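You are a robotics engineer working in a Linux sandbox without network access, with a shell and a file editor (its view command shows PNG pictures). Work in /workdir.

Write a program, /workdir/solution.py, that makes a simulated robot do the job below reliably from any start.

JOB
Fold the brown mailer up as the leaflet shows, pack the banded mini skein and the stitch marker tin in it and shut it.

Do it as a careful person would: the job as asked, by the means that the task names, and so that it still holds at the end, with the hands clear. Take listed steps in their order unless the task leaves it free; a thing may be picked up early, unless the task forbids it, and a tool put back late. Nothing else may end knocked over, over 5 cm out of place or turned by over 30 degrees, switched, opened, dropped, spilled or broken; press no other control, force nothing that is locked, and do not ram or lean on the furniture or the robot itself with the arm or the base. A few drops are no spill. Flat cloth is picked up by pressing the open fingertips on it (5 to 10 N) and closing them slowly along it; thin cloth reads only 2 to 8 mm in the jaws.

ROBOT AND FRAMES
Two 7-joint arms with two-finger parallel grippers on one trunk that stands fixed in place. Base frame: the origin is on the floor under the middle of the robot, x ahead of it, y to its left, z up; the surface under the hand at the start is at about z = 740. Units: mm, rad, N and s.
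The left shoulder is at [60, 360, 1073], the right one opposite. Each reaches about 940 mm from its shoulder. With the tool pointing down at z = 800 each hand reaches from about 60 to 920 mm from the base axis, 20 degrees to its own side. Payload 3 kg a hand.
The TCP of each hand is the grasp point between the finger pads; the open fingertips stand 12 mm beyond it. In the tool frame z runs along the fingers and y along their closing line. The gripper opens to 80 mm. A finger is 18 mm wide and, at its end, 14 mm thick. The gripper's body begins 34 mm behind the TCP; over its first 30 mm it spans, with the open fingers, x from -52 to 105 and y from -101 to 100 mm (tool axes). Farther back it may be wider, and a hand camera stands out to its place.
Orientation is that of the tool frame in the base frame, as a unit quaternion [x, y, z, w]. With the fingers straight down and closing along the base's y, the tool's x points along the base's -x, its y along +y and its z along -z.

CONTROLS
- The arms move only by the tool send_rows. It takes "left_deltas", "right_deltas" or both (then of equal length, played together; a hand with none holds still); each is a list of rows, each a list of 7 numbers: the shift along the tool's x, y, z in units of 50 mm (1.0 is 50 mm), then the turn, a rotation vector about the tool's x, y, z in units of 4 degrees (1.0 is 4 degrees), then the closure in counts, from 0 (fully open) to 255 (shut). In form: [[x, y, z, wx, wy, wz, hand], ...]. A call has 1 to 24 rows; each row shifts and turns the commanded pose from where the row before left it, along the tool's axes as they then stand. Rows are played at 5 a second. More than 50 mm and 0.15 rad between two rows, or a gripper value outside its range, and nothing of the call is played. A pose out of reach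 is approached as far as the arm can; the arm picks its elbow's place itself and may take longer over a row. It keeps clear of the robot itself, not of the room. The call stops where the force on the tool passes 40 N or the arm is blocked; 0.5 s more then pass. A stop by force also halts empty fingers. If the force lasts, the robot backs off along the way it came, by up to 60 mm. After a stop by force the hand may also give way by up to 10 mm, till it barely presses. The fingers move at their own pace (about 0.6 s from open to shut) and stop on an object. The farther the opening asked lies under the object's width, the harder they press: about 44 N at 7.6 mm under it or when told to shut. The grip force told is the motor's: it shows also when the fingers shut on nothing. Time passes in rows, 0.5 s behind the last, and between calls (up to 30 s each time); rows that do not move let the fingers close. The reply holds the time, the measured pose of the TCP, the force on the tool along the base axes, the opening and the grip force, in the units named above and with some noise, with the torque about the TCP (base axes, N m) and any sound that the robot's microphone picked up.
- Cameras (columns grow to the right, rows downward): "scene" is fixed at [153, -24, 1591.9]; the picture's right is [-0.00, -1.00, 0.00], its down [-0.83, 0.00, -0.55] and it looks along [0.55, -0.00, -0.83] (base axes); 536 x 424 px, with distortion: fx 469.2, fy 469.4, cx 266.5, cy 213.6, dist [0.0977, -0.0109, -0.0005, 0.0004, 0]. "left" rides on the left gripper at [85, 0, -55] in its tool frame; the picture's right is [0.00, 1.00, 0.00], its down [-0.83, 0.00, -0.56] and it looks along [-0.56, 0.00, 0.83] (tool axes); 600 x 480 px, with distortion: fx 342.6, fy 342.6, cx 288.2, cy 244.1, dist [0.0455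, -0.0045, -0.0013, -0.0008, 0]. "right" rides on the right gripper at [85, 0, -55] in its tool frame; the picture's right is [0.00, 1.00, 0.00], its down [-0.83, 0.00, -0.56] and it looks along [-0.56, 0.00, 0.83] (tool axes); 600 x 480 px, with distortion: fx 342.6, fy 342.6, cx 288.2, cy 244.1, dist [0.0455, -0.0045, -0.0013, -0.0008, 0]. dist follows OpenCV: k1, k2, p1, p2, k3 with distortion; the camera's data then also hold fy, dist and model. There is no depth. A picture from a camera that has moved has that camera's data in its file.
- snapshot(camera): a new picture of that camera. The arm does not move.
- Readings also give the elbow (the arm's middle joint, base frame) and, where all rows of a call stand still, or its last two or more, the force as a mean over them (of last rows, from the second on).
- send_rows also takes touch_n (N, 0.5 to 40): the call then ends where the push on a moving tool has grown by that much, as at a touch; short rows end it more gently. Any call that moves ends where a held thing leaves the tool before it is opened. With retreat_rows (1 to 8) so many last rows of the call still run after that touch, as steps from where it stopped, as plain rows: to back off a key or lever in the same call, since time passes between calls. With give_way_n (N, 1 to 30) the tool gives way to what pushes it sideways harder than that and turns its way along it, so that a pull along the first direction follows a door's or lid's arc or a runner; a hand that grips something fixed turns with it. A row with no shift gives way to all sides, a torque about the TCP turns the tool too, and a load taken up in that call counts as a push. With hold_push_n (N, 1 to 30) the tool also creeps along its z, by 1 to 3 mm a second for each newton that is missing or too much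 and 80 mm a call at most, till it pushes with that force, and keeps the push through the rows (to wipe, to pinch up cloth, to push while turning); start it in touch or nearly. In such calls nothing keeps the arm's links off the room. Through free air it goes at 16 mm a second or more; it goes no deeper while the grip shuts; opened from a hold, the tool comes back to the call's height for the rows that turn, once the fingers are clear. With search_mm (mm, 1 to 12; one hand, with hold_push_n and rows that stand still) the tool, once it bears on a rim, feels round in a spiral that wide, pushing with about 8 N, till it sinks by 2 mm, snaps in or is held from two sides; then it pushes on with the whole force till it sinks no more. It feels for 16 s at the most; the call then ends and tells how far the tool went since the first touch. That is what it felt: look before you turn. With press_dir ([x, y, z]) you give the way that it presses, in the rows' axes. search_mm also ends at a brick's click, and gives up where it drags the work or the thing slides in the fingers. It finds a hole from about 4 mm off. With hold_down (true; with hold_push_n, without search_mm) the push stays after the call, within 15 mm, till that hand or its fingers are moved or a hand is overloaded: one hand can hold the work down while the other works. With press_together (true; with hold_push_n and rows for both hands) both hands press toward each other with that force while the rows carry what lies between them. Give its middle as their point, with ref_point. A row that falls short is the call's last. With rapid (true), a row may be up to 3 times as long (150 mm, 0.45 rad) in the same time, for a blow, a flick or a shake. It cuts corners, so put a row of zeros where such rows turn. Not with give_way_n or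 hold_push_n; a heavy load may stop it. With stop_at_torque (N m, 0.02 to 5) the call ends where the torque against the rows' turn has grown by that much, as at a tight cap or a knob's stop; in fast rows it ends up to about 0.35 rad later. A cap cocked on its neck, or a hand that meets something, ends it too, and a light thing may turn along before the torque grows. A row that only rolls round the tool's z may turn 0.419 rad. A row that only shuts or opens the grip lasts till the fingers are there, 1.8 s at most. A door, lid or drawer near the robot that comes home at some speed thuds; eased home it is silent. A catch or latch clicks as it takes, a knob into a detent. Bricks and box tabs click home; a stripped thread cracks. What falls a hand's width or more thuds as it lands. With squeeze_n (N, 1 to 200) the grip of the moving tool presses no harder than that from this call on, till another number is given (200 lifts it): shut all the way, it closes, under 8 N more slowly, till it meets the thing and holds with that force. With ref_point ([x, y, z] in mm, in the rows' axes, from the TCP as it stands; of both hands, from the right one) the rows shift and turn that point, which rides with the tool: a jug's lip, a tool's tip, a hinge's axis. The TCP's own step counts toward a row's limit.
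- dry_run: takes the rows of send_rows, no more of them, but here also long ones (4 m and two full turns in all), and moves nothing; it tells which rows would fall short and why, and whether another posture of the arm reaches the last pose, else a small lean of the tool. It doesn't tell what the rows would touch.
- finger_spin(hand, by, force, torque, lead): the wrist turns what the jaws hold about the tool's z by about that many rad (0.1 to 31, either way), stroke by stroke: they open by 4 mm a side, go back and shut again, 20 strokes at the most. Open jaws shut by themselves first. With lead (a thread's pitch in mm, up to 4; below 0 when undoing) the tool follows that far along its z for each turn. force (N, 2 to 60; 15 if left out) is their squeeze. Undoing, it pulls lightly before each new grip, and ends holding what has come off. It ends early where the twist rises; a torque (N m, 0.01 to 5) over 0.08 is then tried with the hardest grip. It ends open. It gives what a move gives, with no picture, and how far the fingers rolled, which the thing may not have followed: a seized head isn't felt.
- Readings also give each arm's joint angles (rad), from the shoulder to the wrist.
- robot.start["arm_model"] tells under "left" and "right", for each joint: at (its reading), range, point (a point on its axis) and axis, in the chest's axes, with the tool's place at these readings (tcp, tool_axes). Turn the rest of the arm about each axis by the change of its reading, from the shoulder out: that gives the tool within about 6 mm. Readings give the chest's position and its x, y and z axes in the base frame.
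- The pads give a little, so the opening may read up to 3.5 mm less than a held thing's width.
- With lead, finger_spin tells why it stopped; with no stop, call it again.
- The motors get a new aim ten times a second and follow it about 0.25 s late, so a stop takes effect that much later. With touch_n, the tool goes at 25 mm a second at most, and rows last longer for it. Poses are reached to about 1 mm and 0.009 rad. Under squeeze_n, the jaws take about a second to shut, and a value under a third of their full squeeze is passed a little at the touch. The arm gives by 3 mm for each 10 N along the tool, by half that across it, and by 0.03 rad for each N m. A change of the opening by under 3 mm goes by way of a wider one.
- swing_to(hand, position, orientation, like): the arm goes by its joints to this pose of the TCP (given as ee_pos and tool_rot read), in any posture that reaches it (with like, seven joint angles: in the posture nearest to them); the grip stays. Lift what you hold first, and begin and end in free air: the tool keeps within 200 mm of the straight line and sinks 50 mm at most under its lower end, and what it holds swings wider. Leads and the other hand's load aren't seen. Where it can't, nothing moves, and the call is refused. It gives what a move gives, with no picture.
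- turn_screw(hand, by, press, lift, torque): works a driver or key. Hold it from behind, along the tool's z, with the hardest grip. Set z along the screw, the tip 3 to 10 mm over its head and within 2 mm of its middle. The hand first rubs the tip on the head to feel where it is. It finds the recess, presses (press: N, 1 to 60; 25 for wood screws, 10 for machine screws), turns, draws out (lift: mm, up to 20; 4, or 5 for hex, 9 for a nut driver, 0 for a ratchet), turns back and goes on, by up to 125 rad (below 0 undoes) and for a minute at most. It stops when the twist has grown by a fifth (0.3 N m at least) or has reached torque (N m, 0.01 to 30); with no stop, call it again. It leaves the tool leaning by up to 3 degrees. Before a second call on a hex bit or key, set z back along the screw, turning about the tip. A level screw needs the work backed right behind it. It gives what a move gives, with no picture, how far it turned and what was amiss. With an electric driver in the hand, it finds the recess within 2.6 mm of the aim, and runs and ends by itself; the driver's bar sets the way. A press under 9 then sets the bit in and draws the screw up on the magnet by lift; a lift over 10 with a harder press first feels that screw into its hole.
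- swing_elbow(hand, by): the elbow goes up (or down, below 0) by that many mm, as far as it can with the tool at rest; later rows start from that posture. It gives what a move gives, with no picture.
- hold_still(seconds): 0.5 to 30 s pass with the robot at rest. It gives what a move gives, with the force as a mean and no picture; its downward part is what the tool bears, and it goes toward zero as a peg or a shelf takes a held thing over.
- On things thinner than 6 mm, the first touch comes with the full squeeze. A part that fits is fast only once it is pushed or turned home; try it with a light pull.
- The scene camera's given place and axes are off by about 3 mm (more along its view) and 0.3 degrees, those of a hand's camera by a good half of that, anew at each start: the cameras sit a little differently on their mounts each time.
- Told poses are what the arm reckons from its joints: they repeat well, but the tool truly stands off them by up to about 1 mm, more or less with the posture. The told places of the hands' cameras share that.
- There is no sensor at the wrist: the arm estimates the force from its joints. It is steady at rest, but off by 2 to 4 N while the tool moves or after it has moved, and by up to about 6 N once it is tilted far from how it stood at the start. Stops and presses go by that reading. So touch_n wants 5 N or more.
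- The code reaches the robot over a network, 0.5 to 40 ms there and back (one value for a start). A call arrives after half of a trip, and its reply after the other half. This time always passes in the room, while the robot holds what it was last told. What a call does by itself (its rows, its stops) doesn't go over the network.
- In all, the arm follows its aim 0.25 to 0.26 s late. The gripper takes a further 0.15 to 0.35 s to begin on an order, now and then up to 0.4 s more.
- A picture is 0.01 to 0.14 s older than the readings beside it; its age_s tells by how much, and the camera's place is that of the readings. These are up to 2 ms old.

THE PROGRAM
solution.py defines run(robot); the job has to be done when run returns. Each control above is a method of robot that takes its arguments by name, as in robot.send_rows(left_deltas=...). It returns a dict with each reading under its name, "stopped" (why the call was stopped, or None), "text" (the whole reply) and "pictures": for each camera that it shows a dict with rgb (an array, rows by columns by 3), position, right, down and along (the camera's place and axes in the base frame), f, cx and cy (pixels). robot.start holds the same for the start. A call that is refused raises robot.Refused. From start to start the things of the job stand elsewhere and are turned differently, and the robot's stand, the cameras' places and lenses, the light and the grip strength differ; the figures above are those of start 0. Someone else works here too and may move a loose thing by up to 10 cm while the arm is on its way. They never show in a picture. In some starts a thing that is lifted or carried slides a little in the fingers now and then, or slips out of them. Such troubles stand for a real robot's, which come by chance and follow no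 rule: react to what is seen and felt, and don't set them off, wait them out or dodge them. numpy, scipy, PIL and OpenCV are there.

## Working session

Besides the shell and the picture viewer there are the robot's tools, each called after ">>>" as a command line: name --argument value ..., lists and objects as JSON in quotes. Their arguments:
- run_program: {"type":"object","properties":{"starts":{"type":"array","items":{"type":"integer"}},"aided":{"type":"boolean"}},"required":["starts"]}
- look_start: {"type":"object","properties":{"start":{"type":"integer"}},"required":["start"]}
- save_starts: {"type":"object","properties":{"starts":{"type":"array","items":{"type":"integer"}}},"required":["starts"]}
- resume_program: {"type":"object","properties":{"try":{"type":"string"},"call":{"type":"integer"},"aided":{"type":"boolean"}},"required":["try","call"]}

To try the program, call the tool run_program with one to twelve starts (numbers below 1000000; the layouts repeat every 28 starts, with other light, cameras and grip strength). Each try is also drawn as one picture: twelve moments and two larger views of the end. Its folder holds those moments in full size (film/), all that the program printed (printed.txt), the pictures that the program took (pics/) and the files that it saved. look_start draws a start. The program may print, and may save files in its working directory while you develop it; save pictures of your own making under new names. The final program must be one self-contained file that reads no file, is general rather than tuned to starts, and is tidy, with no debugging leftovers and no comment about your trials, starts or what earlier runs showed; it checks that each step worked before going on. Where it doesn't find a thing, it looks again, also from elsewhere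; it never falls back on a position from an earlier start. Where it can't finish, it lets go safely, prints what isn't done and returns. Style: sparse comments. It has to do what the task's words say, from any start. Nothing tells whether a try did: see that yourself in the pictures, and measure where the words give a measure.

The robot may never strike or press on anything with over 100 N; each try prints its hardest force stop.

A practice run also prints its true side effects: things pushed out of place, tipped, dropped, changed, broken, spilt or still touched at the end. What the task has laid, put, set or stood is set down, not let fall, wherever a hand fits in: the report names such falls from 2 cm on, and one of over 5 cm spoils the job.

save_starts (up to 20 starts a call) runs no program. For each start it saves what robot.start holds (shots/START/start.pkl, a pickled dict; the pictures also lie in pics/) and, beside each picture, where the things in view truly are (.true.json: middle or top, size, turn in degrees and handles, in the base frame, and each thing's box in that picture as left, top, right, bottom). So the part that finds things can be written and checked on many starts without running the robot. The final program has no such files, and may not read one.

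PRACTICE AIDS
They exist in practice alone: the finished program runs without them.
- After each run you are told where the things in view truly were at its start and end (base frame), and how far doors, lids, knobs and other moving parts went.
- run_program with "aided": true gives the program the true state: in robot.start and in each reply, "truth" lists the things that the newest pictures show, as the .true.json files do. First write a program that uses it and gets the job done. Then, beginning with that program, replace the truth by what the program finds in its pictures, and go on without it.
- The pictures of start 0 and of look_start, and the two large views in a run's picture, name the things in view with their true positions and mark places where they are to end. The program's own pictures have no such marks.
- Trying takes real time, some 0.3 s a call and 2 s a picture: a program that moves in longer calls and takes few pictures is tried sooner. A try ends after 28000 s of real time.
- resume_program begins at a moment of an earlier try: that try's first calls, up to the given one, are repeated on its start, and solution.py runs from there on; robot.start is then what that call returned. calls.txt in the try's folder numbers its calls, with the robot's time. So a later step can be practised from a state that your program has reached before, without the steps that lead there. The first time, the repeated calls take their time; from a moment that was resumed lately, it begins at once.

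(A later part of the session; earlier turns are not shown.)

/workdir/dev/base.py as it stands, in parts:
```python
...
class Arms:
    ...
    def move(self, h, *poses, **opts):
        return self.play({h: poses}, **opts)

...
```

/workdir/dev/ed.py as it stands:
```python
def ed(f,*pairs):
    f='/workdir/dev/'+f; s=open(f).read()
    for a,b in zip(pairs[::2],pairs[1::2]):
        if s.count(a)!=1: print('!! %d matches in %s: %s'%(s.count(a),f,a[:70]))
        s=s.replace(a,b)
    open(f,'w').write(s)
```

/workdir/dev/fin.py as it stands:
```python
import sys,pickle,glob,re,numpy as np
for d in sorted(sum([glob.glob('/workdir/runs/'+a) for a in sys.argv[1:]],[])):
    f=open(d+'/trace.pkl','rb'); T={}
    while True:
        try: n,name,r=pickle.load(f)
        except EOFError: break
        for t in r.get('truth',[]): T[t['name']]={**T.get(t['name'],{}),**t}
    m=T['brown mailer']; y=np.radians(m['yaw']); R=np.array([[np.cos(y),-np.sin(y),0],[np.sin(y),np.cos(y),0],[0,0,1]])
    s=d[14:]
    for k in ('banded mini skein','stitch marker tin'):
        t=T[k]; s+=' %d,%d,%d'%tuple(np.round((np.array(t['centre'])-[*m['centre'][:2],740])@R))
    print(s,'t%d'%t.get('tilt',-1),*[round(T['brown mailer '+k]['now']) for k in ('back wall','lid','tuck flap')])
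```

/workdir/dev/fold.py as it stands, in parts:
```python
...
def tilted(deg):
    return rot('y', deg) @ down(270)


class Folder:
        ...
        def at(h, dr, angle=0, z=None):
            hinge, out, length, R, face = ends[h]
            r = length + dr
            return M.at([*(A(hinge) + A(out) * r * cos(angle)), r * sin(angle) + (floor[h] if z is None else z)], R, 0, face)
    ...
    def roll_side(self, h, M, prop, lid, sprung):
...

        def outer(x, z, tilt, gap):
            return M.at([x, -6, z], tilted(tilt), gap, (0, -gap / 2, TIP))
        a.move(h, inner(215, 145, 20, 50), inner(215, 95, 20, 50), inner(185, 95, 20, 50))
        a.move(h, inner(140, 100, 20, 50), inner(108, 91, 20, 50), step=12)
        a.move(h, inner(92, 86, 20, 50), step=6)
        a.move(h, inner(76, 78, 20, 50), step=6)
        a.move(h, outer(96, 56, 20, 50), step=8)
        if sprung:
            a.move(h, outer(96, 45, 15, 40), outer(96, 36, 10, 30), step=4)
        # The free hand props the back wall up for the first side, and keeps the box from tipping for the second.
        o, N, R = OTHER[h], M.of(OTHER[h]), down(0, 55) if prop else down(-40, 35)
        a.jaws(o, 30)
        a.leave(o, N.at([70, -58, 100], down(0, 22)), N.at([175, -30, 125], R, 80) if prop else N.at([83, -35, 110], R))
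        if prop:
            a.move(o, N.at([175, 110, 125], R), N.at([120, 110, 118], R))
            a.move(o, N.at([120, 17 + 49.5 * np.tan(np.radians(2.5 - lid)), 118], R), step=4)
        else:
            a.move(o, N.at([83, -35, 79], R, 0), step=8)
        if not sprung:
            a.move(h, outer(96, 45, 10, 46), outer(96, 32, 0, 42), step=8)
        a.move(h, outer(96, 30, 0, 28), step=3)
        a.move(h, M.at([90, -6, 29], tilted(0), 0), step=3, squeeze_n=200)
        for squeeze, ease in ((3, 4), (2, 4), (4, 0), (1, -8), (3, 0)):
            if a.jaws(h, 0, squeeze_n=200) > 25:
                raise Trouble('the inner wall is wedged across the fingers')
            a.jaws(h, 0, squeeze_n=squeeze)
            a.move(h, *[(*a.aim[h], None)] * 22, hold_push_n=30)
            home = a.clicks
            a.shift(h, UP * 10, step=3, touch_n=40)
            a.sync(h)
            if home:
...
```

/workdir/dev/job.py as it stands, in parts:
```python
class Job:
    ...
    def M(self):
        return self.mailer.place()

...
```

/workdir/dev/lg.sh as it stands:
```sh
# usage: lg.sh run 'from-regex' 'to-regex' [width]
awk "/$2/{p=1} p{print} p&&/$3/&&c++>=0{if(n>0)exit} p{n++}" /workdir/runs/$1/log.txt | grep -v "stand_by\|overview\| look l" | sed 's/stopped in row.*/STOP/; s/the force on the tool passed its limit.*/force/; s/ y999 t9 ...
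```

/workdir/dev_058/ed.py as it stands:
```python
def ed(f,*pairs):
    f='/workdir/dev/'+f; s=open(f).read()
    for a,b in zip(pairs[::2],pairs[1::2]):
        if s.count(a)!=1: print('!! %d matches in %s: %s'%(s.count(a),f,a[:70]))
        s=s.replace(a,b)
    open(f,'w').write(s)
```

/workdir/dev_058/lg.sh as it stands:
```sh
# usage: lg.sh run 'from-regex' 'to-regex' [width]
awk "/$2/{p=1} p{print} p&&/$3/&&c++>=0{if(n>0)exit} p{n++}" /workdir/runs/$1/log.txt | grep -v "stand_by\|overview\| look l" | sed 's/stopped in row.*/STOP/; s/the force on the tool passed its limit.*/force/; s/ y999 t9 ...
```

>>> run_program --starts '[21,22,23,24,25,26,27,14]' --aided true

```text
start 21: the program ran to its end; ended at 765 s after 382 calls; force stops 1, the hardest at 40 N; side effects: none; picture: runs/065_start21/film.png
truly, at the start (base frame, mm): brown mailer middle [448.0, 319.0, 741.0], turned -60.0 degrees; banded mini skein middle [392.0, 658.0, 752.0], turned 38.0 degrees; brown mailer inside top [452.0, 321.0, 743.0], turned -60.0 degrees; stitch marker tin middle [613.0, 5.0, 749.0], turned 104.0 degrees; brown mailer left inner wall middle [348.0, 492.0, 741.0], turned to 0.0 degrees (shut 90.0, open 0.0); brown mailer left wall top middle [366.0, 461.0, 741.0], turned to 0.0 degrees (shut 90.0, open 0.0); brown mailer left outer wall middle [384.0, 429.0, 741.0], turned to -0.0 degrees (shut 90.0, open 0.0); brown mailer left back ear middle [465.0, 461.0, 741.0], turned to 0.0 degrees (shut 90.0, open 0.0); brown mailer right inner wall middle [549.0, 146.0, 741.0], turned to 0.0 degrees (shut 90.0, open 0.0); brown mailer left lid wing middle [544.0, 499.0, 741.0], turned to 0.0 degrees (shut 90.0, open 0.0); brown mailer left front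 ear middle [317.0, 374.0, 741.0], turned to -0.0 degrees (shut 90.0, open 0.0); brown mailer right wall top middle [531.0, 178.0, 741.0], turned to 0.0 degrees (shut 90.0, open 0.0); brown mailer back wall middle [524.0, 363.0, 741.0], turned to -0.0 degrees (shut 90.0, open 0.0); brown mailer right outer wall middle [512.0, 209.0, 741.0], turned to -0.0 degrees (shut 90.0, open 0.0); brown mailer right front ear middle [431.0, 177.0, 741.0], turned to -0.0 degrees (shut 90.0, open 0.0); brown mailer lid middle [598.0, 406.0, 741.0], turned to -0.0 degrees (shut 90.0, open 0.0)
truly, at the end (base frame, mm): brown mailer middle [494.0, 175.0, 741.0], turned -80.0 degrees; stitch marker tin middle [487.0, 130.0, 752.0], turned 40.0 degrees; brown mailer left wall top middle [478.0, 264.0, 809.0], turned to 89.1 degrees (shut 90.0, open 0.0); brown mailer right wall top middle [511.0, 86.0, 809.0], turned to 89.2 degrees (shut 90.0, open 0.0); brown mailer left lid wing middle [482.0, 256.0, 785.0], turned to 89.0 degrees (shut 90.0, open 0.0); brown mailer left outer wall middle [478.0, 267.0, 775.0], turned to 89.6 degrees (shut 90.0, open 0.0); brown mailer right lid wing middle [511.0, 96.0, 785.0], turned to 92.3 degrees (shut 90.0, open 0.0); brown mailer left inner wall middle [479.0, 260.0, 776.0], turned to 90.3 degrees (shut 90.0, open 0.0); brown mailer right outer wall middle [511.0, 83.0, 775.0], turned to 89.6 degrees (shut 90.0, open 0.0); brown mailer lid middle [497.0, 175.0, 810.0], turned to 89.1 degrees (shut 90.0, open 0.0); brown mailer tuck flap middle [445.0, 166.0, 782.0], turned to 90.3 degrees (shut 90.0, open 0.0); brown mailer front wall middle [441.0, 165.0, 775.0], turned to 90.1 degrees (shut 90.0, open 0.0); brown mailer back wall middle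 [548.0, 185.0, 775.0], turned to 89.0 degrees (shut 90.0, open 0.0)
truly, parts that move: brown mailer left inner wall turns from 90 (shut) to 0 (open) degrees: 0 at the start, 0 to 126.2 on the way, 90.3 at the end; brown mailer left wall top turns from 90 (shut) to 0 (open) degrees: 0 at the start, -4.1 to 90.7 on the way, 89.1 at the end; brown mailer left outer wall turns from 90 (shut) to 0 (open) degrees: -0 at the start, -0 to 90.5 on the way, 89.6 at the end; brown mailer left back ear turns from 90 (shut) to 0 (open) degrees: 0 at the start, -0.4 to 140.9 on the way, 89.5 at the end; brown mailer right inner wall turns from 90 (shut) to 0 (open) degrees: 0 at the start, 0 to 124.6 on the way, 90.2 at the end; brown mailer left lid wing turns from 90 (shut) to 0 (open) degrees: 0 at the start, -1.6 to 160 on the way, 89 at the end; brown mailer left front ear turns from 90 (shut) to 0 (open) degrees: -0 at the start, -46.4 to 157.4 on the way, 89.5 at the end; brown mailer right wall top turns from 90 (shut) to 0 (open) degrees: 0 at the start, -4.1 to 90.5 on the way, 89.2 at the end
Hitch: the tin was moved
The mailer is folded, packed and shut.

start 22: the program ran to its end; ended at 750 s after 370 calls; force stops 0; side effects: none; picture: runs/065_start22/film.png
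truly, at the start (base frame, mm): brown mailer middle [532.0, 30.0, 741.0], turned -29.0 degrees; banded mini skein middle [449.0, 350.0, 752.0], turned 85.0 degrees; brown mailer inside top [534.0, 33.0, 743.0], turned -29.0 degrees; stitch marker tin middle [475.0, -300.0, 749.0], turned 66.0 degrees; brown mailer left lid wing middle [521.0, 233.0, 741.0], turned to 0.0 degrees (shut 90.0, open 0.0); brown mailer lid middle [615.0, 182.0, 741.0], turned to -0.0 degrees (shut 90.0, open 0.0); brown mailer tuck flap middle [655.0, 254.0, 741.0], turned to -0.0 degrees (shut 90.0, open 0.0); brown mailer back wall middle [574.0, 107.0, 741.0], turned to -0.0 degrees (shut 90.0, open 0.0); brown mailer left back ear middle [473.0, 160.0, 741.0], turned to 0.0 degrees (shut 90.0, open 0.0); brown mailer right lid wing middle [709.0, 130.0, 741.0], turned to 0.0 degrees (shut 90.0, open 0.0); brown mailer right front ear middle [590.0, -101.0, 741.0], turned to -0.0 degrees (shut 90.0, open 0.0); brown mailer right back ear middle [673.0, 50.0, 741.0], turned to 0.0 degrees (shut 90.0, open 0.0); brown mailer front wall middle [490.0, -47.0, 741.0], turned to 0.0 degrees (shut 90.0, open 0.0); brown mailer left outer wall middle [420.0, 91.0, 741.0], turned to -0.0 degrees (shut 90.0, open 0.0); brown mailer left wall top middle [388.0, 108.0, 741.0], turned to -0.0 degrees (shut 90.0, open 0.0); brown mailer left inner wall middle [356.0, 126.0, 741.0], turned to 0.0 degrees (shut 90.0, open 0.0)
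truly, at the end (base frame, mm): brown mailer right wall top middle [474.0, -195.0, 809.0], turned to 89.3 degrees (shut 90.0, open 0.0); brown mailer left wall top middle [507.0, -18.0, 809.0], turned to 88.6 degrees (shut 90.0, open 0.0); brown mailer right lid wing middle [478.0, -187.0, 782.0], turned to 91.2 degrees (shut 90.0, open 0.0); brown mailer right outer wall middle [473.0, -198.0, 775.0], turned to 89.6 degrees (shut 90.0, open 0.0); brown mailer right inner wall middle [474.0, -191.0, 776.0], turned to 90.1 degrees (shut 90.0, open 0.0); brown mailer left outer wall middle [507.0, -15.0, 775.0], turned to 89.6 degrees (shut 90.0, open 0.0); brown mailer left lid wing middle [508.0, -28.0, 782.0], turned to 92.9 degrees (shut 90.0, open 0.0); brown mailer left inner wall middle [506.0, -22.0, 776.0], turned to 90.8 degrees (shut 90.0, open 0.0); brown mailer lid middle [492.0, -107.0, 806.0], turned to 92.4 degrees (shut 90.0, open 0.0); brown mailer front wall middle [437.0, -97.0, 775.0], turned to 89.8 degrees (shut 90.0, open 0.0); brown mailer tuck flap middle [440.0, -97.0, 774.0], turned to 87.1 degrees (shut 90.0, open 0.0); brown mailer back wall middle [543.0, -116.0, 775.0], turned to 90.1 degrees (shut 90.0, open 0.0)
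truly, parts that move: brown mailer left lid wing turns from 90 (shut) to 0 (open) degrees: 0 at the start, 0 to 158.6 on the way, 92.9 at the end; brown mailer lid turns from 90 (shut) to 0 (open) degrees: -0 at the start, -16.4 to 92.4 on the way, 92.4 at the end; brown mailer tuck flap turns from 90 (shut) to 0 (open) degrees: -0 at the start, -11.1 to 110 on the way, 87.1 at the end; brown mailer back wall turns from 90 (shut) to 0 (open) degrees: -0 at the start, -0 to 134.5 on the way, 90.1 at the end; brown mailer left back ear turns from 90 (shut) to 0 (open) degrees: 0 at the start, -0.4 to 140.3 on the way, 89.5 at the end; brown mailer right lid wing turns from 90 (shut) to 0 (open) degrees: 0 at the start, -1 to 156.9 on the way, 91.2 at the end; brown mailer right front ear turns from 90 (shut) to 0 (open) degrees: -0 at the start, -43.7 to 155.9 on the way, 89.5 at the end; brown mailer right back ear turns from 90 (shut) to 0 (open) degrees: 0 at the start, -0.4 to 138.4 on the way, 89.5 at the end
The mailer is folded, packed and shut.

start 23: the program ran to its end; ended at 752 s after 377 calls; force stops 0; side effects: none; picture: runs/065_start23/film.png
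truly, at the start (base frame, mm): brown mailer middle [509.0, 68.0, 741.0], turned -83.0 degrees; banded mini skein middle [630.0, 311.0, 752.0], turned 154.0 degrees; brown mailer inside top [513.0, 68.0, 743.0], turned -83.0 degrees; stitch marker tin middle [525.0, -258.0, 749.0], turned 112.0 degrees; brown mailer left inner wall middle [486.0, 266.0, 741.0], turned to 0.0 degrees (shut 90.0, open 0.0); brown mailer left back ear middle [582.0, 191.0, 741.0], turned to 0.0 degrees (shut 90.0, open 0.0); brown mailer left wall top middle [490.0, 230.0, 741.0], turned to 0.0 degrees (shut 90.0, open 0.0); brown mailer left lid wing middle [669.0, 193.0, 741.0], turned to 0.0 degrees (shut 90.0, open 0.0); folded toddler t-shirt middle [705.0, 511.0, 770.0], turned -89.0 degrees; brown mailer left outer wall middle [495.0, 194.0, 741.0], turned to -0.0 degrees (shut 90.0, open 0.0); brown mailer right back ear middle [607.0, -36.0, 741.0], turned to 0.0 degrees (shut 90.0, open 0.0); brown mailer right inner wall middle [532.0, -131.0, 741.0], turned to 0.0 degrees (shut 90.0, open 0.0); brown mailer right lid wing middle [693.0, -19.0, 741.0], turned to 0.0 degrees (shut 90.0, open 0.0); brown mailer right wall top middle [528.0, -95.0, 741.0], turned to 0.0 degrees (shut 90.0, open 0.0); pink toddler t-shirt middle [480.0, 522.0, 762.0], its own corners (two of the hem, then the upper outer ends) [[536.0, 568.0, 756.0], [533.0, 536.0, 741.0], [477.0, 551.0, 741.0], [534.0, 419.0, 741.0]], the middle of its top edge [446.0, 506.0, 744.0], 23% lying open; folded toddler t-shirt middle [711.0, 516.0, 750.0], turned -91.0 degrees
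truly, at the end (base frame, mm): brown mailer right wall top middle [479.0, -203.0, 809.0], turned to 88.7 degrees (shut 90.0, open 0.0); brown mailer left wall top middle [512.0, -25.0, 809.0], turned to 89.2 degrees (shut 90.0, open 0.0); brown mailer right lid wing middle [485.0, -194.0, 782.0], turned to 92.3 degrees (shut 90.0, open 0.0); brown mailer right outer wall middle [479.0, -206.0, 775.0], turned to 89.6 degrees (shut 90.0, open 0.0); brown mailer left lid wing middle [515.0, -34.0, 782.0], turned to 89.6 degrees (shut 90.0, open 0.0); brown mailer right inner wall middle [480.0, -199.0, 776.0], turned to 90.6 degrees (shut 90.0, open 0.0); brown mailer left outer wall middle [513.0, -22.0, 775.0], turned to 89.6 degrees (shut 90.0, open 0.0); brown mailer left inner wall middle [511.0, -29.0, 776.0], turned to 90.2 degrees (shut 90.0, open 0.0); brown mailer lid middle [499.0, -115.0, 807.0], turned to 93.1 degrees (shut 90.0, open 0.0); brown mailer front wall middle [443.0, -104.0, 775.0], turned to 89.9 degrees (shut 90.0, open 0.0); brown mailer tuck flap middle [446.0, -105.0, 775.0], turned to 86.3 degrees (shut 90.0, open 0.0); brown mailer back wall middle [550.0, -124.0, 775.0], turned to 88.9 degrees (shut 90.0, open 0.0)
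truly, parts that move: brown mailer left inner wall turns from 90 (shut) to 0 (open) degrees: 0 at the start, 0 to 120.4 on the way, 90.2 at the end; brown mailer left back ear turns from 90 (shut) to 0 (open) degrees: 0 at the start, 0 to 141.2 on the way, 89.5 at the end; brown mailer left wall top turns from 90 (shut) to 0 (open) degrees: 0 at the start, -1.8 to 90.5 on the way, 89.2 at the end; brown mailer left lid wing turns from 90 (shut) to 0 (open) degrees: 0 at the start, 0 to 158.8 on the way, 89.6 at the end; brown mailer left outer wall turns from 90 (shut) to 0 (open) degrees: -0 at the start, -0.1 to 90.5 on the way, 89.6 at the end; brown mailer right back ear turns from 90 (shut) to 0 (open) degrees: 0 at the start, 0 to 140.4 on the way, 89.5 at the end; brown mailer right inner wall turns from 90 (shut) to 0 (open) degrees: 0 at the start, 0 to 129.2 on the way, 90.6 at the end; brown mailer right lid wing turns from 90 (shut) to 0 (open) degrees: 0 at the start, -0.9 to 157.9 on the way, 92.3 at the end
Hitch: the tin is not in the fingers
The mailer is folded, packed and shut.

start 24: the program ran to its end; ended at 70 s after 59 calls; force stops 0; side effects: none; picture: runs/065_start24/film.png
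truly, at the start (base frame, mm): brown mailer middle [547.0, -104.0, 741.0], turned -166.0 degrees; banded mini skein middle [827.0, 85.0, 752.0], turned -93.0 degrees; brown mailer inside top [548.0, -108.0, 743.0], turned -166.0 degrees; stitch marker tin middle [316.0, -321.0, 749.0], turned -131.0 degrees; brown mailer right lid wing middle [486.0, -298.0, 741.0], turned to 0.0 degrees (shut 90.0, open 0.0); brown mailer right back ear middle [458.0, -215.0, 741.0], turned to 0.0 degrees (shut 90.0, open 0.0); brown mailer lid middle [590.0, -272.0, 741.0], turned to -0.0 degrees (shut 90.0, open 0.0); brown mailer right inner wall middle [353.0, -153.0, 741.0], turned to 0.0 degrees (shut 90.0, open 0.0); brown mailer tuck flap middle [610.0, -352.0, 741.0], turned to -0.0 degrees (shut 90.0, open 0.0); brown mailer right wall top middle [388.0, -144.0, 741.0], turned to 0.0 degrees (shut 90.0, open 0.0); brown mailer right outer wall middle [424.0, -135.0, 741.0], turned to -0.0 degrees (shut 90.0, open 0.0); brown mailer back wall middle [568.0, -189.0, 741.0], turned to -0.0 degrees (shut 90.0, open 0.0); brown mailer right front ear middle [415.0, -49.0, 741.0], turned to -0.0 degrees (shut 90.0, open 0.0); brown mailer left lid wing middle [693.0, -245.0, 741.0], turned to 0.0 degrees (shut 90.0, open 0.0); brown mailer left back ear middle [678.0, -159.0, 741.0], turned to 0.0 degrees (shut 90.0, open 0.0)
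truly, at the end (base frame, mm): brown mailer middle [547.0, -104.0, 741.0], turned -166.0 degrees; banded mini skein middle [827.0, 85.0, 752.0], turned -93.0 degrees; brown mailer inside top [548.0, -108.0, 743.0], turned -166.0 degrees; stitch marker tin middle [279.0, -285.0, 749.0], turned -131.0 degrees; brown mailer right inner wall middle [353.0, -153.0, 741.0], turned to 0.0 degrees (shut 90.0, open 0.0); brown mailer right wall top middle [388.0, -144.0, 741.0], turned to 0.0 degrees (shut 90.0, open 0.0); brown mailer right back ear middle [458.0, -215.0, 741.0], turned to 0.0 degrees (shut 90.0, open 0.0); brown mailer right outer wall middle [424.0, -135.0, 741.0], turned to -0.0 degrees (shut 90.0, open 0.0); brown mailer right lid wing middle [486.0, -298.0, 741.0], turned to 0.0 degrees (shut 90.0, open 0.0); brown mailer tuck flap middle [610.0, -352.0, 741.0], turned to -0.0 degrees (shut 90.0, open 0.0); brown mailer right front ear middle [415.0, -49.0, 741.0], turned to -0.0 degrees (shut 90.0, open 0.0); brown mailer lid middle [590.0, -272.0, 741.0], turned to -0.0 degrees (shut 90.0, open 0.0); brown mailer back wall middle [568.0, -189.0, 741.0], turned to -0.0 degrees (shut 90.0, open 0.0); brown mailer left lid wing middle [693.0, -245.0, 741.0], turned to 0.0 degrees (shut 90.0, open 0.0); brown mailer front wall middle [525.0, -19.0, 741.0], turned to 0.0 degrees (shut 90.0, open 0.0)
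truly, parts that move: brown mailer right lid wing turns from 90 (shut) to 0 (open) degrees: 0 at the start, 0 to 0 on the way, 0 at the end; brown mailer right back ear turns from 90 (shut) to 0 (open) degrees: 0 at the start, 0 to 0 on the way, 0 at the end; brown mailer lid turns from 90 (shut) to 0 (open) degrees: -0 at the start, -0 to -0 on the way, -0 at the end; brown mailer right inner wall turns from 90 (shut) to 0 (open) degrees: 0 at the start, 0 to 0 on the way, 0 at the end; brown mailer tuck flap turns from 90 (shut) to 0 (open) degrees: -0 at the start, -0 to -0 on the way, -0 at the end; brown mailer right wall top turns from 90 (shut) to 0 (open) degrees: 0 at the start, 0 to 0 on the way, 0 at the end; brown mailer right outer wall turns from 90 (shut) to 0 (open) degrees: -0 at the start, -0 to -0 on the way, -0 at the end; brown mailer back wall turns from 90 (shut) to 0 (open) degrees: -0 at the start, -0 to -0 on the way, -0 at the end
Hitch: out of reach: row 2 (row 2: the arm would meet the other arm; short by 24.0 mm and 0.035 rad)
Hitch: out of reach: row 1 (row 1: the arm would meet the other arm; short by 24.0 mm and 0.0 rad)
Hitch: out of reach: row 1 (row 1: the arm would meet the other arm; short by 24.0 mm and 0.0 rad)
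Hitch: out of reach: row 1 (row 1: the arm would meet the other arm; short by 24.0 mm and 0.0 rad)
Hitch: out of reach: row 1 (row 1: the arm would meet the other arm; short by 24.0 mm and 0.0 rad)
Hitch: out of reach: row 1 (row 1: the arm would meet the other arm; short by 24.0 mm and 0.0 rad)
Not done: laying the blank out and all that follows it (it failed six times).

start 25: the program ran to its end; ended at 514 s after 265 calls; force stops 0; side effects: none; picture: runs/065_start25/film.png
truly, at the start (base frame, mm): brown mailer middle [642.0, 58.0, 741.0], turned -165.0 degrees; banded mini skein middle [840.0, 354.0, 752.0], turned 66.0 degrees; brown mailer inside top [643.0, 54.0, 743.0], turned -165.0 degrees; stitch marker tin middle [535.0, -246.0, 749.0], turned 104.0 degrees; brown mailer right lid wing middle [584.0, -137.0, 741.0], turned to 0.0 degrees (shut 90.0, open 0.0); brown mailer tuck flap middle [708.0, -189.0, 741.0], turned to -0.0 degrees (shut 90.0, open 0.0); brown mailer lid middle [687.0, -110.0, 741.0], turned to -0.0 degrees (shut 90.0, open 0.0); brown mailer right back ear middle [554.0, -55.0, 741.0], turned to 0.0 degrees (shut 90.0, open 0.0); brown mailer back wall middle [665.0, -27.0, 741.0], turned to -0.0 degrees (shut 90.0, open 0.0); mailer leaflet middle [913.0, -213.0, 873.0], turned -131.0 degrees; brown mailer left lid wing middle [790.0, -82.0, 741.0], turned to 0.0 degrees (shut 90.0, open 0.0); brown mailer right outer wall middle [519.0, 25.0, 741.0], turned to -0.0 degrees (shut 90.0, open 0.0); brown mailer right wall top middle [484.0, 15.0, 741.0], turned to 0.0 degrees (shut 90.0, open 0.0); brown mailer left back ear middle [774.0, 4.0, 741.0], turned to 0.0 degrees (shut 90.0, open 0.0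); brown mailer right inner wall middle [449.0, 6.0, 741.0], turned to 0.0 degrees (shut 90.0, open 0.0); brown mailer left outer wall middle [764.0, 91.0, 741.0], turned to -0.0 degrees (shut 90.0, open 0.0)
truly, at the end (base frame, mm): brown mailer middle [470.0, -37.0, 791.0], turned -110.0 degrees; banded mini skein middle [840.0, 354.0, 752.0], turned 66.0 degrees; stitch marker tin middle [630.0, -320.0, 749.0], turned 104.0 degrees; brown mailer right wall top middle [472.0, -182.0, 814.0], turned to 16.6 degrees (shut 90.0, open 0.0); brown mailer left front ear middle [516.0, 42.0, 833.0], turned to 91.6 degrees (shut 90.0, open 0.0); brown mailer right inner wall middle [499.0, -164.0, 823.0], turned to 78.6 degrees (shut 90.0, open 0.0); brown mailer right front ear middle [456.0, -127.0, 832.0], turned to 90.3 degrees (shut 90.0, open 0.0); brown mailer left inner wall middle [540.0, 150.0, 793.0], turned to 9.3 degrees (shut 90.0, open 0.0); brown mailer left wall top middle [525.0, 118.0, 791.0], turned to -1.0 degrees (shut 90.0, open 0.0); brown mailer right outer wall middle [454.0, -153.0, 802.0], turned to 51.4 degrees (shut 90.0, open 0.0); brown mailer left outer wall middle [512.0, 83.0, 791.0], turned to -0.2 degrees (shut 90.0, open 0.0); brown mailer front wall middle [477.0, -39.0, 855.0], turned to 88.6 degrees (shut 90.0, open 0.0); brown mailer left back ear middle [553.0, 33.0, 765.0], turned to 80.9 degrees (shut 90.0, open 0.0); brown mailer right lid wing middle [568.0, -185.0, 742.0], turned to 0.1 degrees (shut 90.0, open 0.0); brown mailer left lid wing middle [639.0, 16.0, 742.0], turned to 1.3 degrees (shut 90.0, open 0.0); brown mailer back wall middle [523.0, -55.0, 742.0], turned to 65.4 degrees (shut 90.0, open 0.0)
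truly, parts that move: brown mailer right lid wing turns from 90 (shut) to 0 (open) degrees: 0 at the start, 0 to 0.1 on the way, 0.1 at the end; brown mailer tuck flap turns from 90 (shut) to 0 (open) degrees: -0 at the start, -9.6 to 90.5 on the way, 16.5 at the end; brown mailer lid turns from 90 (shut) to 0 (open) degrees: -0 at the start, -14.6 to 12.5 on the way, 1 at the end; brown mailer right back ear turns from 90 (shut) to 0 (open) degrees: 0 at the start, 0 to 140.4 on the way, 81.7 at the end; brown mailer back wall turns from 90 (shut) to 0 (open) degrees: -0 at the start, -0 to 133.3 on the way, 65.4 at the end; brown mailer left lid wing turns from 90 (shut) to 0 (open) degrees: 0 at the start, -0.3 to 5.5 on the way, 1.3 at the end; brown mailer right outer wall turns from 90 (shut) to 0 (open) degrees: -0 at the start, -0 to 90.5 on the way, 51.4 at the end; brown mailer right wall top turns from 90 (shut) to 0 (open) degrees: 0 at the start, -4 to 35.5 on the way, 16.6 at the end
Hitch: the inner wall is wedged across the fingers
Hitch: the inner wall is wedged across the fingers
Hitch: the inner wall is wedged across the fingers
Not done: locking the sides and all that follows it (the mailer cannot be made out in the pictures).

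start 26: the program ran to its end; ended at 783 s after 391 calls; force stops 0; side effects: banded mini skein was let fall 3 cm into its place; picture: runs/065_start26/film.png
truly, at the start (base frame, mm): brown mailer middle [510.0, -36.0, 741.0], turned -33.0 degrees; banded mini skein middle [556.0, 307.0, 752.0], turned 177.0 degrees; brown mailer inside top [512.0, -33.0, 743.0], turned -33.0 degrees; stitch marker tin middle [433.0, -315.0, 749.0], turned -133.0 degrees; brown mailer right front ear middle [559.0, -170.0, 741.0], turned to -0.0 degrees (shut 90.0, open 0.0); brown mailer right wall top middle [648.0, -125.0, 741.0], turned to 0.0 degrees (shut 90.0, open 0.0); brown mailer tuck flap middle [649.0, 178.0, 741.0], turned to -0.0 degrees (shut 90.0, open 0.0); brown mailer right inner wall middle [678.0, -145.0, 741.0], turned to 0.0 degrees (shut 90.0, open 0.0); brown mailer right outer wall middle [617.0, -105.0, 741.0], turned to -0.0 degrees (shut 90.0, open 0.0); brown mailer lid middle [604.0, 109.0, 741.0], turned to -0.0 degrees (shut 90.0, open 0.0); brown mailer front wall middle [463.0, -109.0, 741.0], turned to 0.0 degrees (shut 90.0, open 0.0); brown mailer left lid wing middle [515.0, 167.0, 741.0], turned to 0.0 degrees (shut 90.0, open 0.0); brown mailer right lid wing middle [694.0, 51.0, 741.0], turned to 0.0 degrees (shut 90.0, open 0.0); brown mailer right back ear middle [652.0, -26.0, 741.0], turned to 0.0 degrees (shut 90.0, open 0.0); brown mailer back wall middle [558.0, 37.0, 741.0], turned to -0.0 degrees (shut 90.0, open 0.0); folded toddler t-shirt middle [655.0, 461.0, 770.0], turned -89.0 degrees
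truly, at the end (base frame, mm): brown mailer right wall top middle [472.0, -242.0, 809.0], turned to 88.7 degrees (shut 90.0, open 0.0); brown mailer left wall top middle [510.0, -65.0, 809.0], turned to 89.3 degrees (shut 90.0, open 0.0); brown mailer right lid wing middle [479.0, -233.0, 782.0], turned to 93.7 degrees (shut 90.0, open 0.0); brown mailer right outer wall middle [472.0, -245.0, 775.0], turned to 89.6 degrees (shut 90.0, open 0.0); brown mailer left front ear middle [480.0, -59.0, 774.0], turned to 89.5 degrees (shut 90.0, open 0.0); brown mailer right inner wall middle [473.0, -238.0, 776.0], turned to 90.6 degrees (shut 90.0, open 0.0); brown mailer left outer wall middle [511.0, -62.0, 775.0], turned to 89.6 degrees (shut 90.0, open 0.0); brown mailer left lid wing middle [513.0, -76.0, 782.0], turned to 93.3 degrees (shut 90.0, open 0.0); brown mailer left inner wall middle [509.0, -69.0, 776.0], turned to 90.1 degrees (shut 90.0, open 0.0); brown mailer lid middle [495.0, -155.0, 807.0], turned to 94.1 degrees (shut 90.0, open 0.0); brown mailer front wall middle [438.0, -142.0, 775.0], turned to 89.5 degrees (shut 90.0, open 0.0); brown mailer tuck flap middle [443.0, -143.0, 775.0], turned to 85.2 degrees (shut 90.0, open 0.0); brown mailer back wall middle [545.0, -165.0, 775.0], turned to 87.7 degrees (shut 90.0, open 0.0)
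truly, parts that move: brown mailer right front ear turns from 90 (shut) to 0 (open) degrees: -0 at the start, -44.2 to 157.5 on the way, 89.5 at the end; brown mailer right wall top turns from 90 (shut) to 0 (open) degrees: 0 at the start, -4 to 90.3 on the way, 88.7 at the end; brown mailer tuck flap turns from 90 (shut) to 0 (open) degrees: -0 at the start, -10.3 to 108.8 on the way, 85.2 at the end; brown mailer right inner wall turns from 90 (shut) to 0 (open) degrees: 0 at the start, 0 to 127.8 on the way, 90.6 at the end; brown mailer right outer wall turns from 90 (shut) to 0 (open) degrees: -0 at the start, -0 to 90.5 on the way, 89.6 at the end; brown mailer lid turns from 90 (shut) to 0 (open) degrees: -0 at the start, -15 to 94.1 on the way, 94.1 at the end; brown mailer front wall turns from 90 (shut) to 0 (open) degrees: 0 at the start, 0 to 152.3 on the way, 89.5 at the end; brown mailer left lid wing turns from 90 (shut) to 0 (open) degrees: 0 at the start, 0 to 158.5 on the way, 93.3 at the end
The mailer is folded, packed and shut.

start 27: the program ran to its end; ended at 727 s after 365 calls; force stops 0; side effects: none; picture: runs/065_start27/film.png
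truly, at the start (base frame, mm): brown mailer middle [535.0, -109.0, 741.0], turned -112.0 degrees; banded mini skein middle [793.0, 150.0, 752.0], turned 133.0 degrees; brown mailer inside top [539.0, -111.0, 743.0], turned -112.0 degrees; stitch marker tin middle [324.0, -184.0, 749.0], turned -124.0 degrees; brown mailer right inner wall middle [461.0, -295.0, 741.0], turned to 0.0 degrees (shut 90.0, open 0.0); brown mailer right wall top middle [475.0, -261.0, 741.0], turned to 0.0 degrees (shut 90.0, open 0.0); brown mailer right outer wall middle [488.0, -227.0, 741.0], turned to -0.0 degrees (shut 90.0, open 0.0); brown mailer right front ear middle [413.0, -183.0, 741.0], turned to -0.0 degrees (shut 90.0, open 0.0); brown mailer right back ear middle [573.0, -247.0, 741.0], turned to 0.0 degrees (shut 90.0, open 0.0); brown mailer left inner wall middle [609.0, 77.0, 741.0], turned to 0.0 degrees (shut 90.0, open 0.0); brown mailer left wall top middle [596.0, 43.0, 741.0], turned to 0.0 degrees (shut 90.0, open 0.0); brown mailer front wall middle [454.0, -77.0, 741.0], turned to 0.0 degrees (shut 90.0, open 0.0); brown mailer right lid wing middle [657.0, -272.0, 741.0], turned to 0.0 degrees (shut 90.0, open 0.0); brown mailer left outer wall middle [582.0, 9.0, 741.0], turned to -0.0 degrees (shut 90.0, open 0.0); brown mailer back wall middle [617.0, -141.0, 741.0], turned to -0.0 degrees (shut 90.0, open 0.0); brown mailer left front ear middle [497.0, 29.0, 741.0], turned to -0.0 degrees (shut 90.0, open 0.0)
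truly, at the end (base frame, mm): brown mailer right wall top middle [474.0, -242.0, 809.0], turned to 89.8 degrees (shut 90.0, open 0.0); brown mailer left wall top middle [514.0, -66.0, 809.0], turned to 88.6 degrees (shut 90.0, open 0.0); brown mailer right lid wing middle [481.0, -234.0, 782.0], turned to 92.3 degrees (shut 90.0, open 0.0); brown mailer right outer wall middle [474.0, -245.0, 775.0], turned to 89.6 degrees (shut 90.0, open 0.0); brown mailer right inner wall middle [475.0, -238.0, 776.0], turned to 89.6 degrees (shut 90.0, open 0.0); brown mailer left outer wall middle [515.0, -63.0, 775.0], turned to 89.6 degrees (shut 90.0, open 0.0); brown mailer left lid wing middle [517.0, -77.0, 782.0], turned to 94.4 degrees (shut 90.0, open 0.0); brown mailer left inner wall middle [513.0, -70.0, 776.0], turned to 90.8 degrees (shut 90.0, open 0.0); brown mailer lid middle [498.0, -155.0, 807.0], turned to 94.1 degrees (shut 90.0, open 0.0); brown mailer front wall middle [441.0, -142.0, 775.0], turned to 89.8 degrees (shut 90.0, open 0.0); brown mailer tuck flap middle [446.0, -143.0, 775.0], turned to 85.2 degrees (shut 90.0, open 0.0); brown mailer back wall middle [548.0, -166.0, 775.0], turned to 87.7 degrees (shut 90.0, open 0.0)
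truly, parts that move: brown mailer right inner wall turns from 90 (shut) to 0 (open) degrees: 0 at the start, 0 to 126.6 on the way, 89.6 at the end; brown mailer right wall top turns from 90 (shut) to 0 (open) degrees: 0 at the start, -4 to 91.3 on the way, 89.8 at the end; brown mailer right outer wall turns from 90 (shut) to 0 (open) degrees: -0 at the start, -0 to 90.5 on the way, 89.6 at the end; brown mailer right front ear turns from 90 (shut) to 0 (open) degrees: -0 at the start, -34.8 to 158 on the way, 89.5 at the end; brown mailer right back ear turns from 90 (shut) to 0 (open) degrees: 0 at the start, 0 to 138.2 on the way, 89.5 at the end; brown mailer left inner wall turns from 90 (shut) to 0 (open) degrees: 0 at the start, 0 to 123 on the way, 90.8 at the end; brown mailer left wall top turns from 90 (shut) to 0 (open) degrees: 0 at the start, -4 to 89.9 on the way, 88.6 at the end; brown mailer front wall turns from 90 (shut) to 0 (open) degrees: 0 at the start, 0 to 150 on the way, 89.8 at the end
The mailer is folded, packed and shut.

start 14: the program ran to its end; ended at 849 s after 403 calls; force stops 0; side effects: none; picture: runs/065_start14/film.png
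truly, at the start (base frame, mm): brown mailer middle [610.0, -8.0, 741.0], turned -137.0 degrees; banded mini skein middle [751.0, 282.0, 752.0], turned -16.0 degrees; brown mailer inside top [613.0, -11.0, 743.0], turned -137.0 degrees; stitch marker tin middle [561.0, -301.0, 749.0], turned -149.0 degrees; brown mailer right back ear middle [585.0, -149.0, 741.0], turned to 0.0 degrees (shut 90.0, open 0.0); brown mailer right inner wall middle [464.0, -145.0, 741.0], turned to 0.0 degrees (shut 90.0, open 0.0); brown mailer right wall top middle [490.0, -120.0, 741.0], turned to -0.0 degrees (shut 90.0, open 0.0); brown mailer right outer wall middle [517.0, -95.0, 741.0], turned to -0.0 degrees (shut 90.0, open 0.0); brown mailer right lid wing middle [650.0, -208.0, 741.0], turned to 0.0 degrees (shut 90.0, open 0.0); brown mailer left front ear middle [635.0, 132.0, 741.0], turned to -0.0 degrees (shut 90.0, open 0.0); brown mailer front wall middle [551.0, 55.0, 741.0], turned to 0.0 degrees (shut 90.0, open 0.0); brown mailer right front ear middle [468.0, -23.0, 741.0], turned to -0.0 degrees (shut 90.0, open 0.0); brown mailer back wall middle [670.0, -73.0, 741.0], turned to -0.0 degrees (shut 90.0, open 0.0); brown mailer left outer wall middle [703.0, 78.0, 741.0], turned to -0.0 degrees (shut 90.0, open 0.0); brown mailer left wall top middle [730.0, 103.0, 741.0], turned to 0.0 degrees (shut 90.0, open 0.0); brown mailer lid middle [728.0, -135.0, 741.0], turned to -0.0 degrees (shut 90.0, open 0.0)
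truly, at the end (base frame, mm): brown mailer middle [496.0, -112.0, 741.0], turned -106.0 degrees; banded mini skein middle [514.0, -92.0, 755.0]; stitch marker tin middle [470.0, -157.0, 752.0], turned -99.0 degrees; brown mailer right lid wing middle [470.0, -189.0, 818.0], turned to 93.3 degrees (shut 90.0, open 0.0); brown mailer left lid wing middle [514.0, -32.0, 818.0], turned to 89.0 degrees (shut 90.0, open 0.0); brown mailer right wall top middle [472.0, -199.0, 809.0], turned to 88.8 degrees (shut 90.0, open 0.0); brown mailer tuck flap middle [436.0, -95.0, 866.0], turned to 40.1 degrees (shut 90.0, open 0.0); brown mailer left wall top middle [521.0, -25.0, 809.0], turned to 87.7 degrees (shut 90.0, open 0.0); brown mailer right outer wall middle [471.0, -202.0, 775.0], turned to 89.6 degrees (shut 90.0, open 0.0); brown mailer lid middle [506.0, -115.0, 839.0], turned to 53.8 degrees (shut 90.0, open 0.0); brown mailer left outer wall middle [522.0, -22.0, 775.0], turned to 89.6 degrees (shut 90.0, open 0.0); brown mailer front wall middle [445.0, -98.0, 775.0], turned to 90.3 degrees (shut 90.0, open 0.0); brown mailer back wall middle [548.0, -127.0, 775.0], turned to 91.1 degrees (shut 90.0, open 0.0)
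truly, parts that move: brown mailer right back ear turns from 90 (shut) to 0 (open) degrees: 0 at the start, -4.9 to 139.6 on the way, 89.5 at the end; brown mailer right inner wall turns from 90 (shut) to 0 (open) degrees: 0 at the start, 0 to 128.8 on the way, 90.6 at the end; brown mailer right wall top turns from 90 (shut) to 0 (open) degrees: -0 at the start, -4.1 to 90.6 on the way, 88.8 at the end; brown mailer right outer wall turns from 90 (shut) to 0 (open) degrees: -0 at the start, -0 to 90.5 on the way, 89.6 at the end; brown mailer right lid wing turns from 90 (shut) to 0 (open) degrees: 0 at the start, -1.1 to 159.3 on the way, 93.3 at the end; brown mailer left front ear turns from 90 (shut) to 0 (open) degrees: -0 at the start, -25.4 to 158.3 on the way, 89.5 at the end; brown mailer front wall turns from 90 (shut) to 0 (open) degrees: 0 at the start, 0 to 147.2 on the way, 90.3 at the end; brown mailer right front ear turns from 90 (shut) to 0 (open) degrees: -0 at the start, -25.4 to 158.7 on the way, 89.5 at the end
Not done: shutting the lid and all that follows it (it failed four times).
```

```bash
cd /workdir; python3 dev/fin.py '065*'; sh dev/lg.sh 065_start25 'STEP 5' 'NONE' 130 | sed -n '15,62p'
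```

```text
065_start14 -24,12,15 50,-13,12 t0 91 54 40
065_start21 -26,4,19 43,-15,12 t0 89 89 87
065_start22 18,27,21 -41,-11,12 t0 90 92 87
065_start23 -17,18,15 43,-14,12 t0 89 93 86
065_start24 -317,-116,12 304,111,9 t0 0 0 0
065_start25 -494,214,12 211,247,9 t0 65 1 16
065_start26 10,17,15 -41,-12,12 t0 88 94 85
065_start27 -17,8,15 44,-12,12 t0 88 94 85
179 roll_side r(132 -7 83.1)w50.4 ro=77 rt=6 ri=41 
180 roll_side r(115 -7 77.7)w50.5 rbe=87 ro=84 rt=10 ri=51 
181 roll_side r(102 -6 70.7)F(4 -1 6)w49.9 rbe=90 ro=90 rt=18 ri=57 
182 roll_side r(73 -7 64.9)w50.4 rt=26 ri=67 
183 roll_side l(-46 -54 38.5)w29.8 
184 roll_side l(-174 -28 124.4)w80.0 rt=24 ri=69 
185 roll_side l(-117 111 118.4)w80.0 
186 roll_side l(-119 21 118.3)w80.0 B=86 ri=71 lw=2 
187 roll_side r(81 -8 31.0)w46.1 rfe=89 lo=-8 lt=-3 li=7 rt=11 ri=134 |M 502 -44 769 y-97 t15 
188 roll_side r(83 -7 29.2)w42.6 lo=-15 lt=-7 li=1 rt=9 ri=141 |M 502 -49 778 y-98 t20 
189 roll_side r(84 -7 27.8)w40.3 lo=-6 lt=-1 li=9 rt=19 ri=137 |M 501 -56 789 y-98 t26 
190 roll_side r(84 -7 27.8)w40.3 
Hitch: the inner wall is wedged across the fingers
191 let_go l(-126 18 118.4)w80.0 
192 let_go r(84 -9 29.1)w64.3 B=75 rbe=82 lo=0 ro=66 rt=12 ri=98 lw=-0 |M 507 -58 741 y-101 t0 
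193 let_go l(-184 3 282.7)w80.0 ro=64 |M 507 -56 742 y-101 t0 
194 let_go r(102 -7 279.8)w64.3 ro=51 ri=79 |M 510 -41 741 y-102 t0 
196 stand l(-173 -90 269.3)w80.0 r(203 -64 268.8)w80.0 
LOOK [(0, 84), (-872, 86), (28, 88)] 0.5 -2.0 0.1 right top 45(11) right inner 44(79)
201 hold_front l(-43 -53 38.1)w35.9 
202 hold_front l(-43 -55 38.0)w2.8 B=74 |M 512 -41 742 y-102 t0 
203 hold_front l(-44 -54 38.0)w2.8 |M 500 -48 742 y-98 t0 
204 roll_side r(211 -6 85.5)w50.0 
205 roll_side r(133 -7 82.2)w50.0 
206 roll_side r(118 -6 77.5)w50.0 ro=58 ri=85 
207 roll_side r(102 -7 69.2)w50.0 ro=64 ri=94 
208 roll_side r(75 -6 64.2)w50.2 B=72 rbe=88 ro=86 ri=87 
209 roll_side r(81 -6 41.4)F(-4 -1 7)w29.6 rbe=90 ro=90 rt=20 ri=125 
210 roll_side l(-46 -54 37.9)w29.8 ri=122 |M 500 -51 741 y-98 t0 STOP
211 roll_side l(-46 -54 38.0)w29.8 
212 roll_side l(-175 -31 125.5)w79.9 
213 roll_side l(-121 110 117.8)w79.9 
214 roll_side l(-115 51 118.1)w80.0 lid=3 ri=124 lw=4 |M 486 -49 742 y-90 t1 
215 roll_side r(81 -2 36.7)F(1 -0 15)w30.9 rt=27 
216 roll_side r(81 -3 35.3)F(-5 -1 12)w27.8 rt=30 |M 487 -53 741 y-91 t0 
217 roll_side r(82 -3 35.2)F(-5 -1 11)w27.5 ri=122 
Hitch: the inner wall is wedged across the fingers
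218 let_go l(-120 48 118.1)w80.0 rt=36 ri=118 
219 let_go r(74 -3 35.5)w51.3 rt=23 ri=113 lw=2 |M 484 -60 742 y-89 t0 
220 let_go l(-183 64 283.9)w79.9 lid=1 
221 let_go r(92 26 272.3)w51.1 rbe=82 ro=51 rt=16 ri=79 |M 470 -42 742 y-98 t0 
223 stand l(-185 -38 269.6)w79.9 r(191 -38 270.9)w80.0 
LOOK [(0, 53), (470, 94), (117, 59)] 0.7 -0.3 0.3 right top 52(16) right inner 42(79)
228 hold_front l(-45 -54 38.1)w36.4 
229 hold_front l(-45 -55 38.0)w2.8 
230 hold_front l(-44 -55 37.9)w2.8 |M 501 -49 742 y-98 t0 
231 roll_side r(210 -6 85.7)w50.0 
232 roll_side r(132 -6 82.1)w50.0 
```

```bash
cd /workdir/dev; python3 - <<'P'
from ed import ed
ed('fold.py',
"""        if prop:
            a.move(o, N.at([175, 110, 125], R)""","""        if sprung:
            a.move(h, M.at([90, -6, 40], tilted(0), 0), step=3, squeeze_n=200)
        if prop:
            a.move(o, N.at([175, 110, 125], R)""",
"""            a.move(h, outer(96, 45, 10, 46), outer(96, 32, 0, 42), step=8)
        a.move(h, outer(96, 30, 0, 28), step=3)
        a.move(h, M.at([90, -6, 29], tilted(0), 0), step=3, squeeze_n=200)
""","""            a.move(h, outer(96, 46, 10, 45), outer(96, 41, 5, 39), outer(96, 36, 0, 33), outer(96, 31, 0, 27), step=3)
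            a.move(h, M.at([90, -6, 29], tilted(0), 0), step=3, squeeze_n=200)
""")
P
cd ..; sh dev/lg.sh 065_start14 'STEP 10' 'NONE' 150 | grep -v "fold_wing\|stand" | head -48
```

```text
STEP 10 lowering the lid after call 330
331 take_tuck r(212 39 199.3)w43.8 
332 take_tuck r(58 47 192.7)w43.8 
333 take_tuck r(58 49 193.5)w2.6 
342 lower r(58 -60 117.8)F(-3 -1 7)w2.6 lid=54 |M 512 -109 741 y-97 t0|S 529 -89 755|T 494 -148 752 y-93 t0 
344 lower r(57 -36 154.7)w2.6 lid=34 |M 514 -110 742 y-97 t0 
345 drop_tuck r(58 -36 154.7)w30.6 lid=30 
346 drop_tuck r(168 -37 154.9)w30.6 
347 drop_tuck r(230 -2 199.4)w30.6 B=90 
348 drop_tuck r(239 -3 170.3)w43.6 
LOOK [(0, 98), (-181, 88), (-98, 98)] -1.8 0.5 0.8 
STEP 11 shutting the lid after call 353
354 tuck_in l(-15 -41 178.4)w0.0 r(23 40 92.6)w75.6 
355 tuck_in l(-15 -48 103.6)F(-3 -4 3)w0.0 r(22 30 86.9)w75.7 lid=47 tuck=105 |S 531 -90 755 
356 tuck_in l(-13 -61 76.6)F(-2 -7 12)w0.0 r(21 28 86.8)F(0 11 12)w75.4 F=86 lid=56 tuck=101 |M 515 -111 742 y-99 t0|T 495 -150 752 y-95 t0 
357 tuck_in l(-147 -107 150.2)w0.0 F=83 lid=64 tuck=61 |M 512 -111 741 y-99 t0|S 529 -91 755|T 492 -150 752 y-95 t0 
358 tuck_in r(19 25 68.5)F(1 0 10)w75.7 lid=85 tuck=30 lw=90 |M 508 -112 741 y-99 t0|S 526 -90 755|T 488 -152 752 y-95 t0 
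359 tuck_in tuck=21 
360 tuck_in r(16 89 135.1)w75.6 lid=53 tuck=40 
LOOK [(0, 99), (-34, 99), (-494, 68)] -2.2 1.1 0.7 front 89(84)
366 tuck_in l(-15 -42 178.5)w0.0 r(23 40 92.5)w75.6 
367 tuck_in l(-14 -50 104.3)F(-1 -8 4)w0.0 r(22 30 86.8)F(2 6 -6)w76.2 lid=58 tuck=94 |M 510 -113 742 y-101 t1|S 529 -92 755|T 490 -153 753 y-96 t1 
368 tuck_in l(-15 -63 73.0)F(-1 -7 4)w0.0 r(21 21 78.9)F(3 8 -1)w76.2 F=87 lid=76 tuck=79 |M 512 -115 741 y-101 t0|S 531 -93 755|T 491 -156 752 y-96 t
369 tuck_in l(-148 -108 149.9)w0.0 lid=65 tuck=52 |M 507 -113 741 y-101 t0|S 526 -92 755|T 486 -155 752 y-96 t0 
370 tuck_in r(21 24 67.8)F(3 1 10)w75.7 lid=86 tuck=33 |M 503 -113 741 y-101 t0|S 523 -91 755|T 482 -155 752 y-96 t0 
371 tuck_in tuck=30 
372 tuck_in r(18 85 135.2)w75.6 lid=54 tuck=40 |M 505 -113 741 y-101 t0|T 484 -155 752 y-96 t0 
LOOK [(0, 99), (-73, 100), (-122, 99)] -1.3 1.3 0.7 
378 tuck_in l(-15 -42 177.7)w0.0 r(24 40 92.7)w75.6 
379 tuck_in l(-14 -51 103.6)F(-2 -6 4)w0.0 r(24 29 86.6)F(3 5 -5)w76.1 lid=59 tuck=93 |M 509 -114 742 y-103 t1|S 528 -93 755|T 486 -156 753 y-97 t1 
380 tuck_in l(-15 -63 72.5)w0.0 r(23 21 78.3)F(2 6 -1)w76.1 F=89 lid=76 tuck=82 |T 485 -158 752 y-97 t0 
381 tuck_in l(-145 -111 149.6)w0.0 lid=66 tuck=52 |M 505 -114 741 y-104 t0|S 525 -92 755|T 482 -156 752 y-98 t0 
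382 tuck_in r(22 25 67.6)F(2 0 8)w75.7 lid=86 tuck=38 |M 500 -113 741 y-104 t0|S 517 -93 755|T 476 -156 752 y-98 t0 
383 tuck_in tuck=34 lt=88 
384 tuck_in r(18 88 135.7)w75.6 lid=54 tuck=40 
LOOK [(0, 99), (-78, 99), (-117, 99)] -1.1 2.3 1.1 
390 tuck_in l(-15 -42 178.3)w0.0 r(23 40 93.3)w75.6 
391 tuck_in l(-15 -50 103.4)F(-1 -8 5)w0.0 r(24 30 86.0)F(3 6 -5)w76.1 lid=58 tuck=96 |M 503 -113 742 y-105 t1|S 521 -94 755|T 478 -157 753 y-99 t1 
392 tuck_in l(-14 -62 72.1)F(-0 -6 4)w0.0 r(22 22 78.2)F(1 7 -2)w76.1 lid=75 tuck=86 
393 tuck_in l(-147 -109 149.7)w0.0 lid=65 tuck=52 |M 500 -113 741 y-106 t0|S 517 -93 755|T 474 -157 752 y-99 t0 
394 tuck_in r(22 24 67.1)F(1 1 9)w75.7 lid=86 tuck=40 |M 496 -112 741 y-106 t0|S 514 -92 755|T 469 -157 752 y-99 t0 
395 tuck_in tuck=39 
396 tuck_in r(19 87 135.6)w75.6 lid=54 
LOOK [(0, 99), (-98, 99), (-124, 99)] -0.8 0.6 1.3 
402 let_go l(-187 -74 270.4)w80.0 
403 let_go r(194 -37 269.6)w79.6 
Not done: shutting the lid and all that follows it (it failed four times).
```

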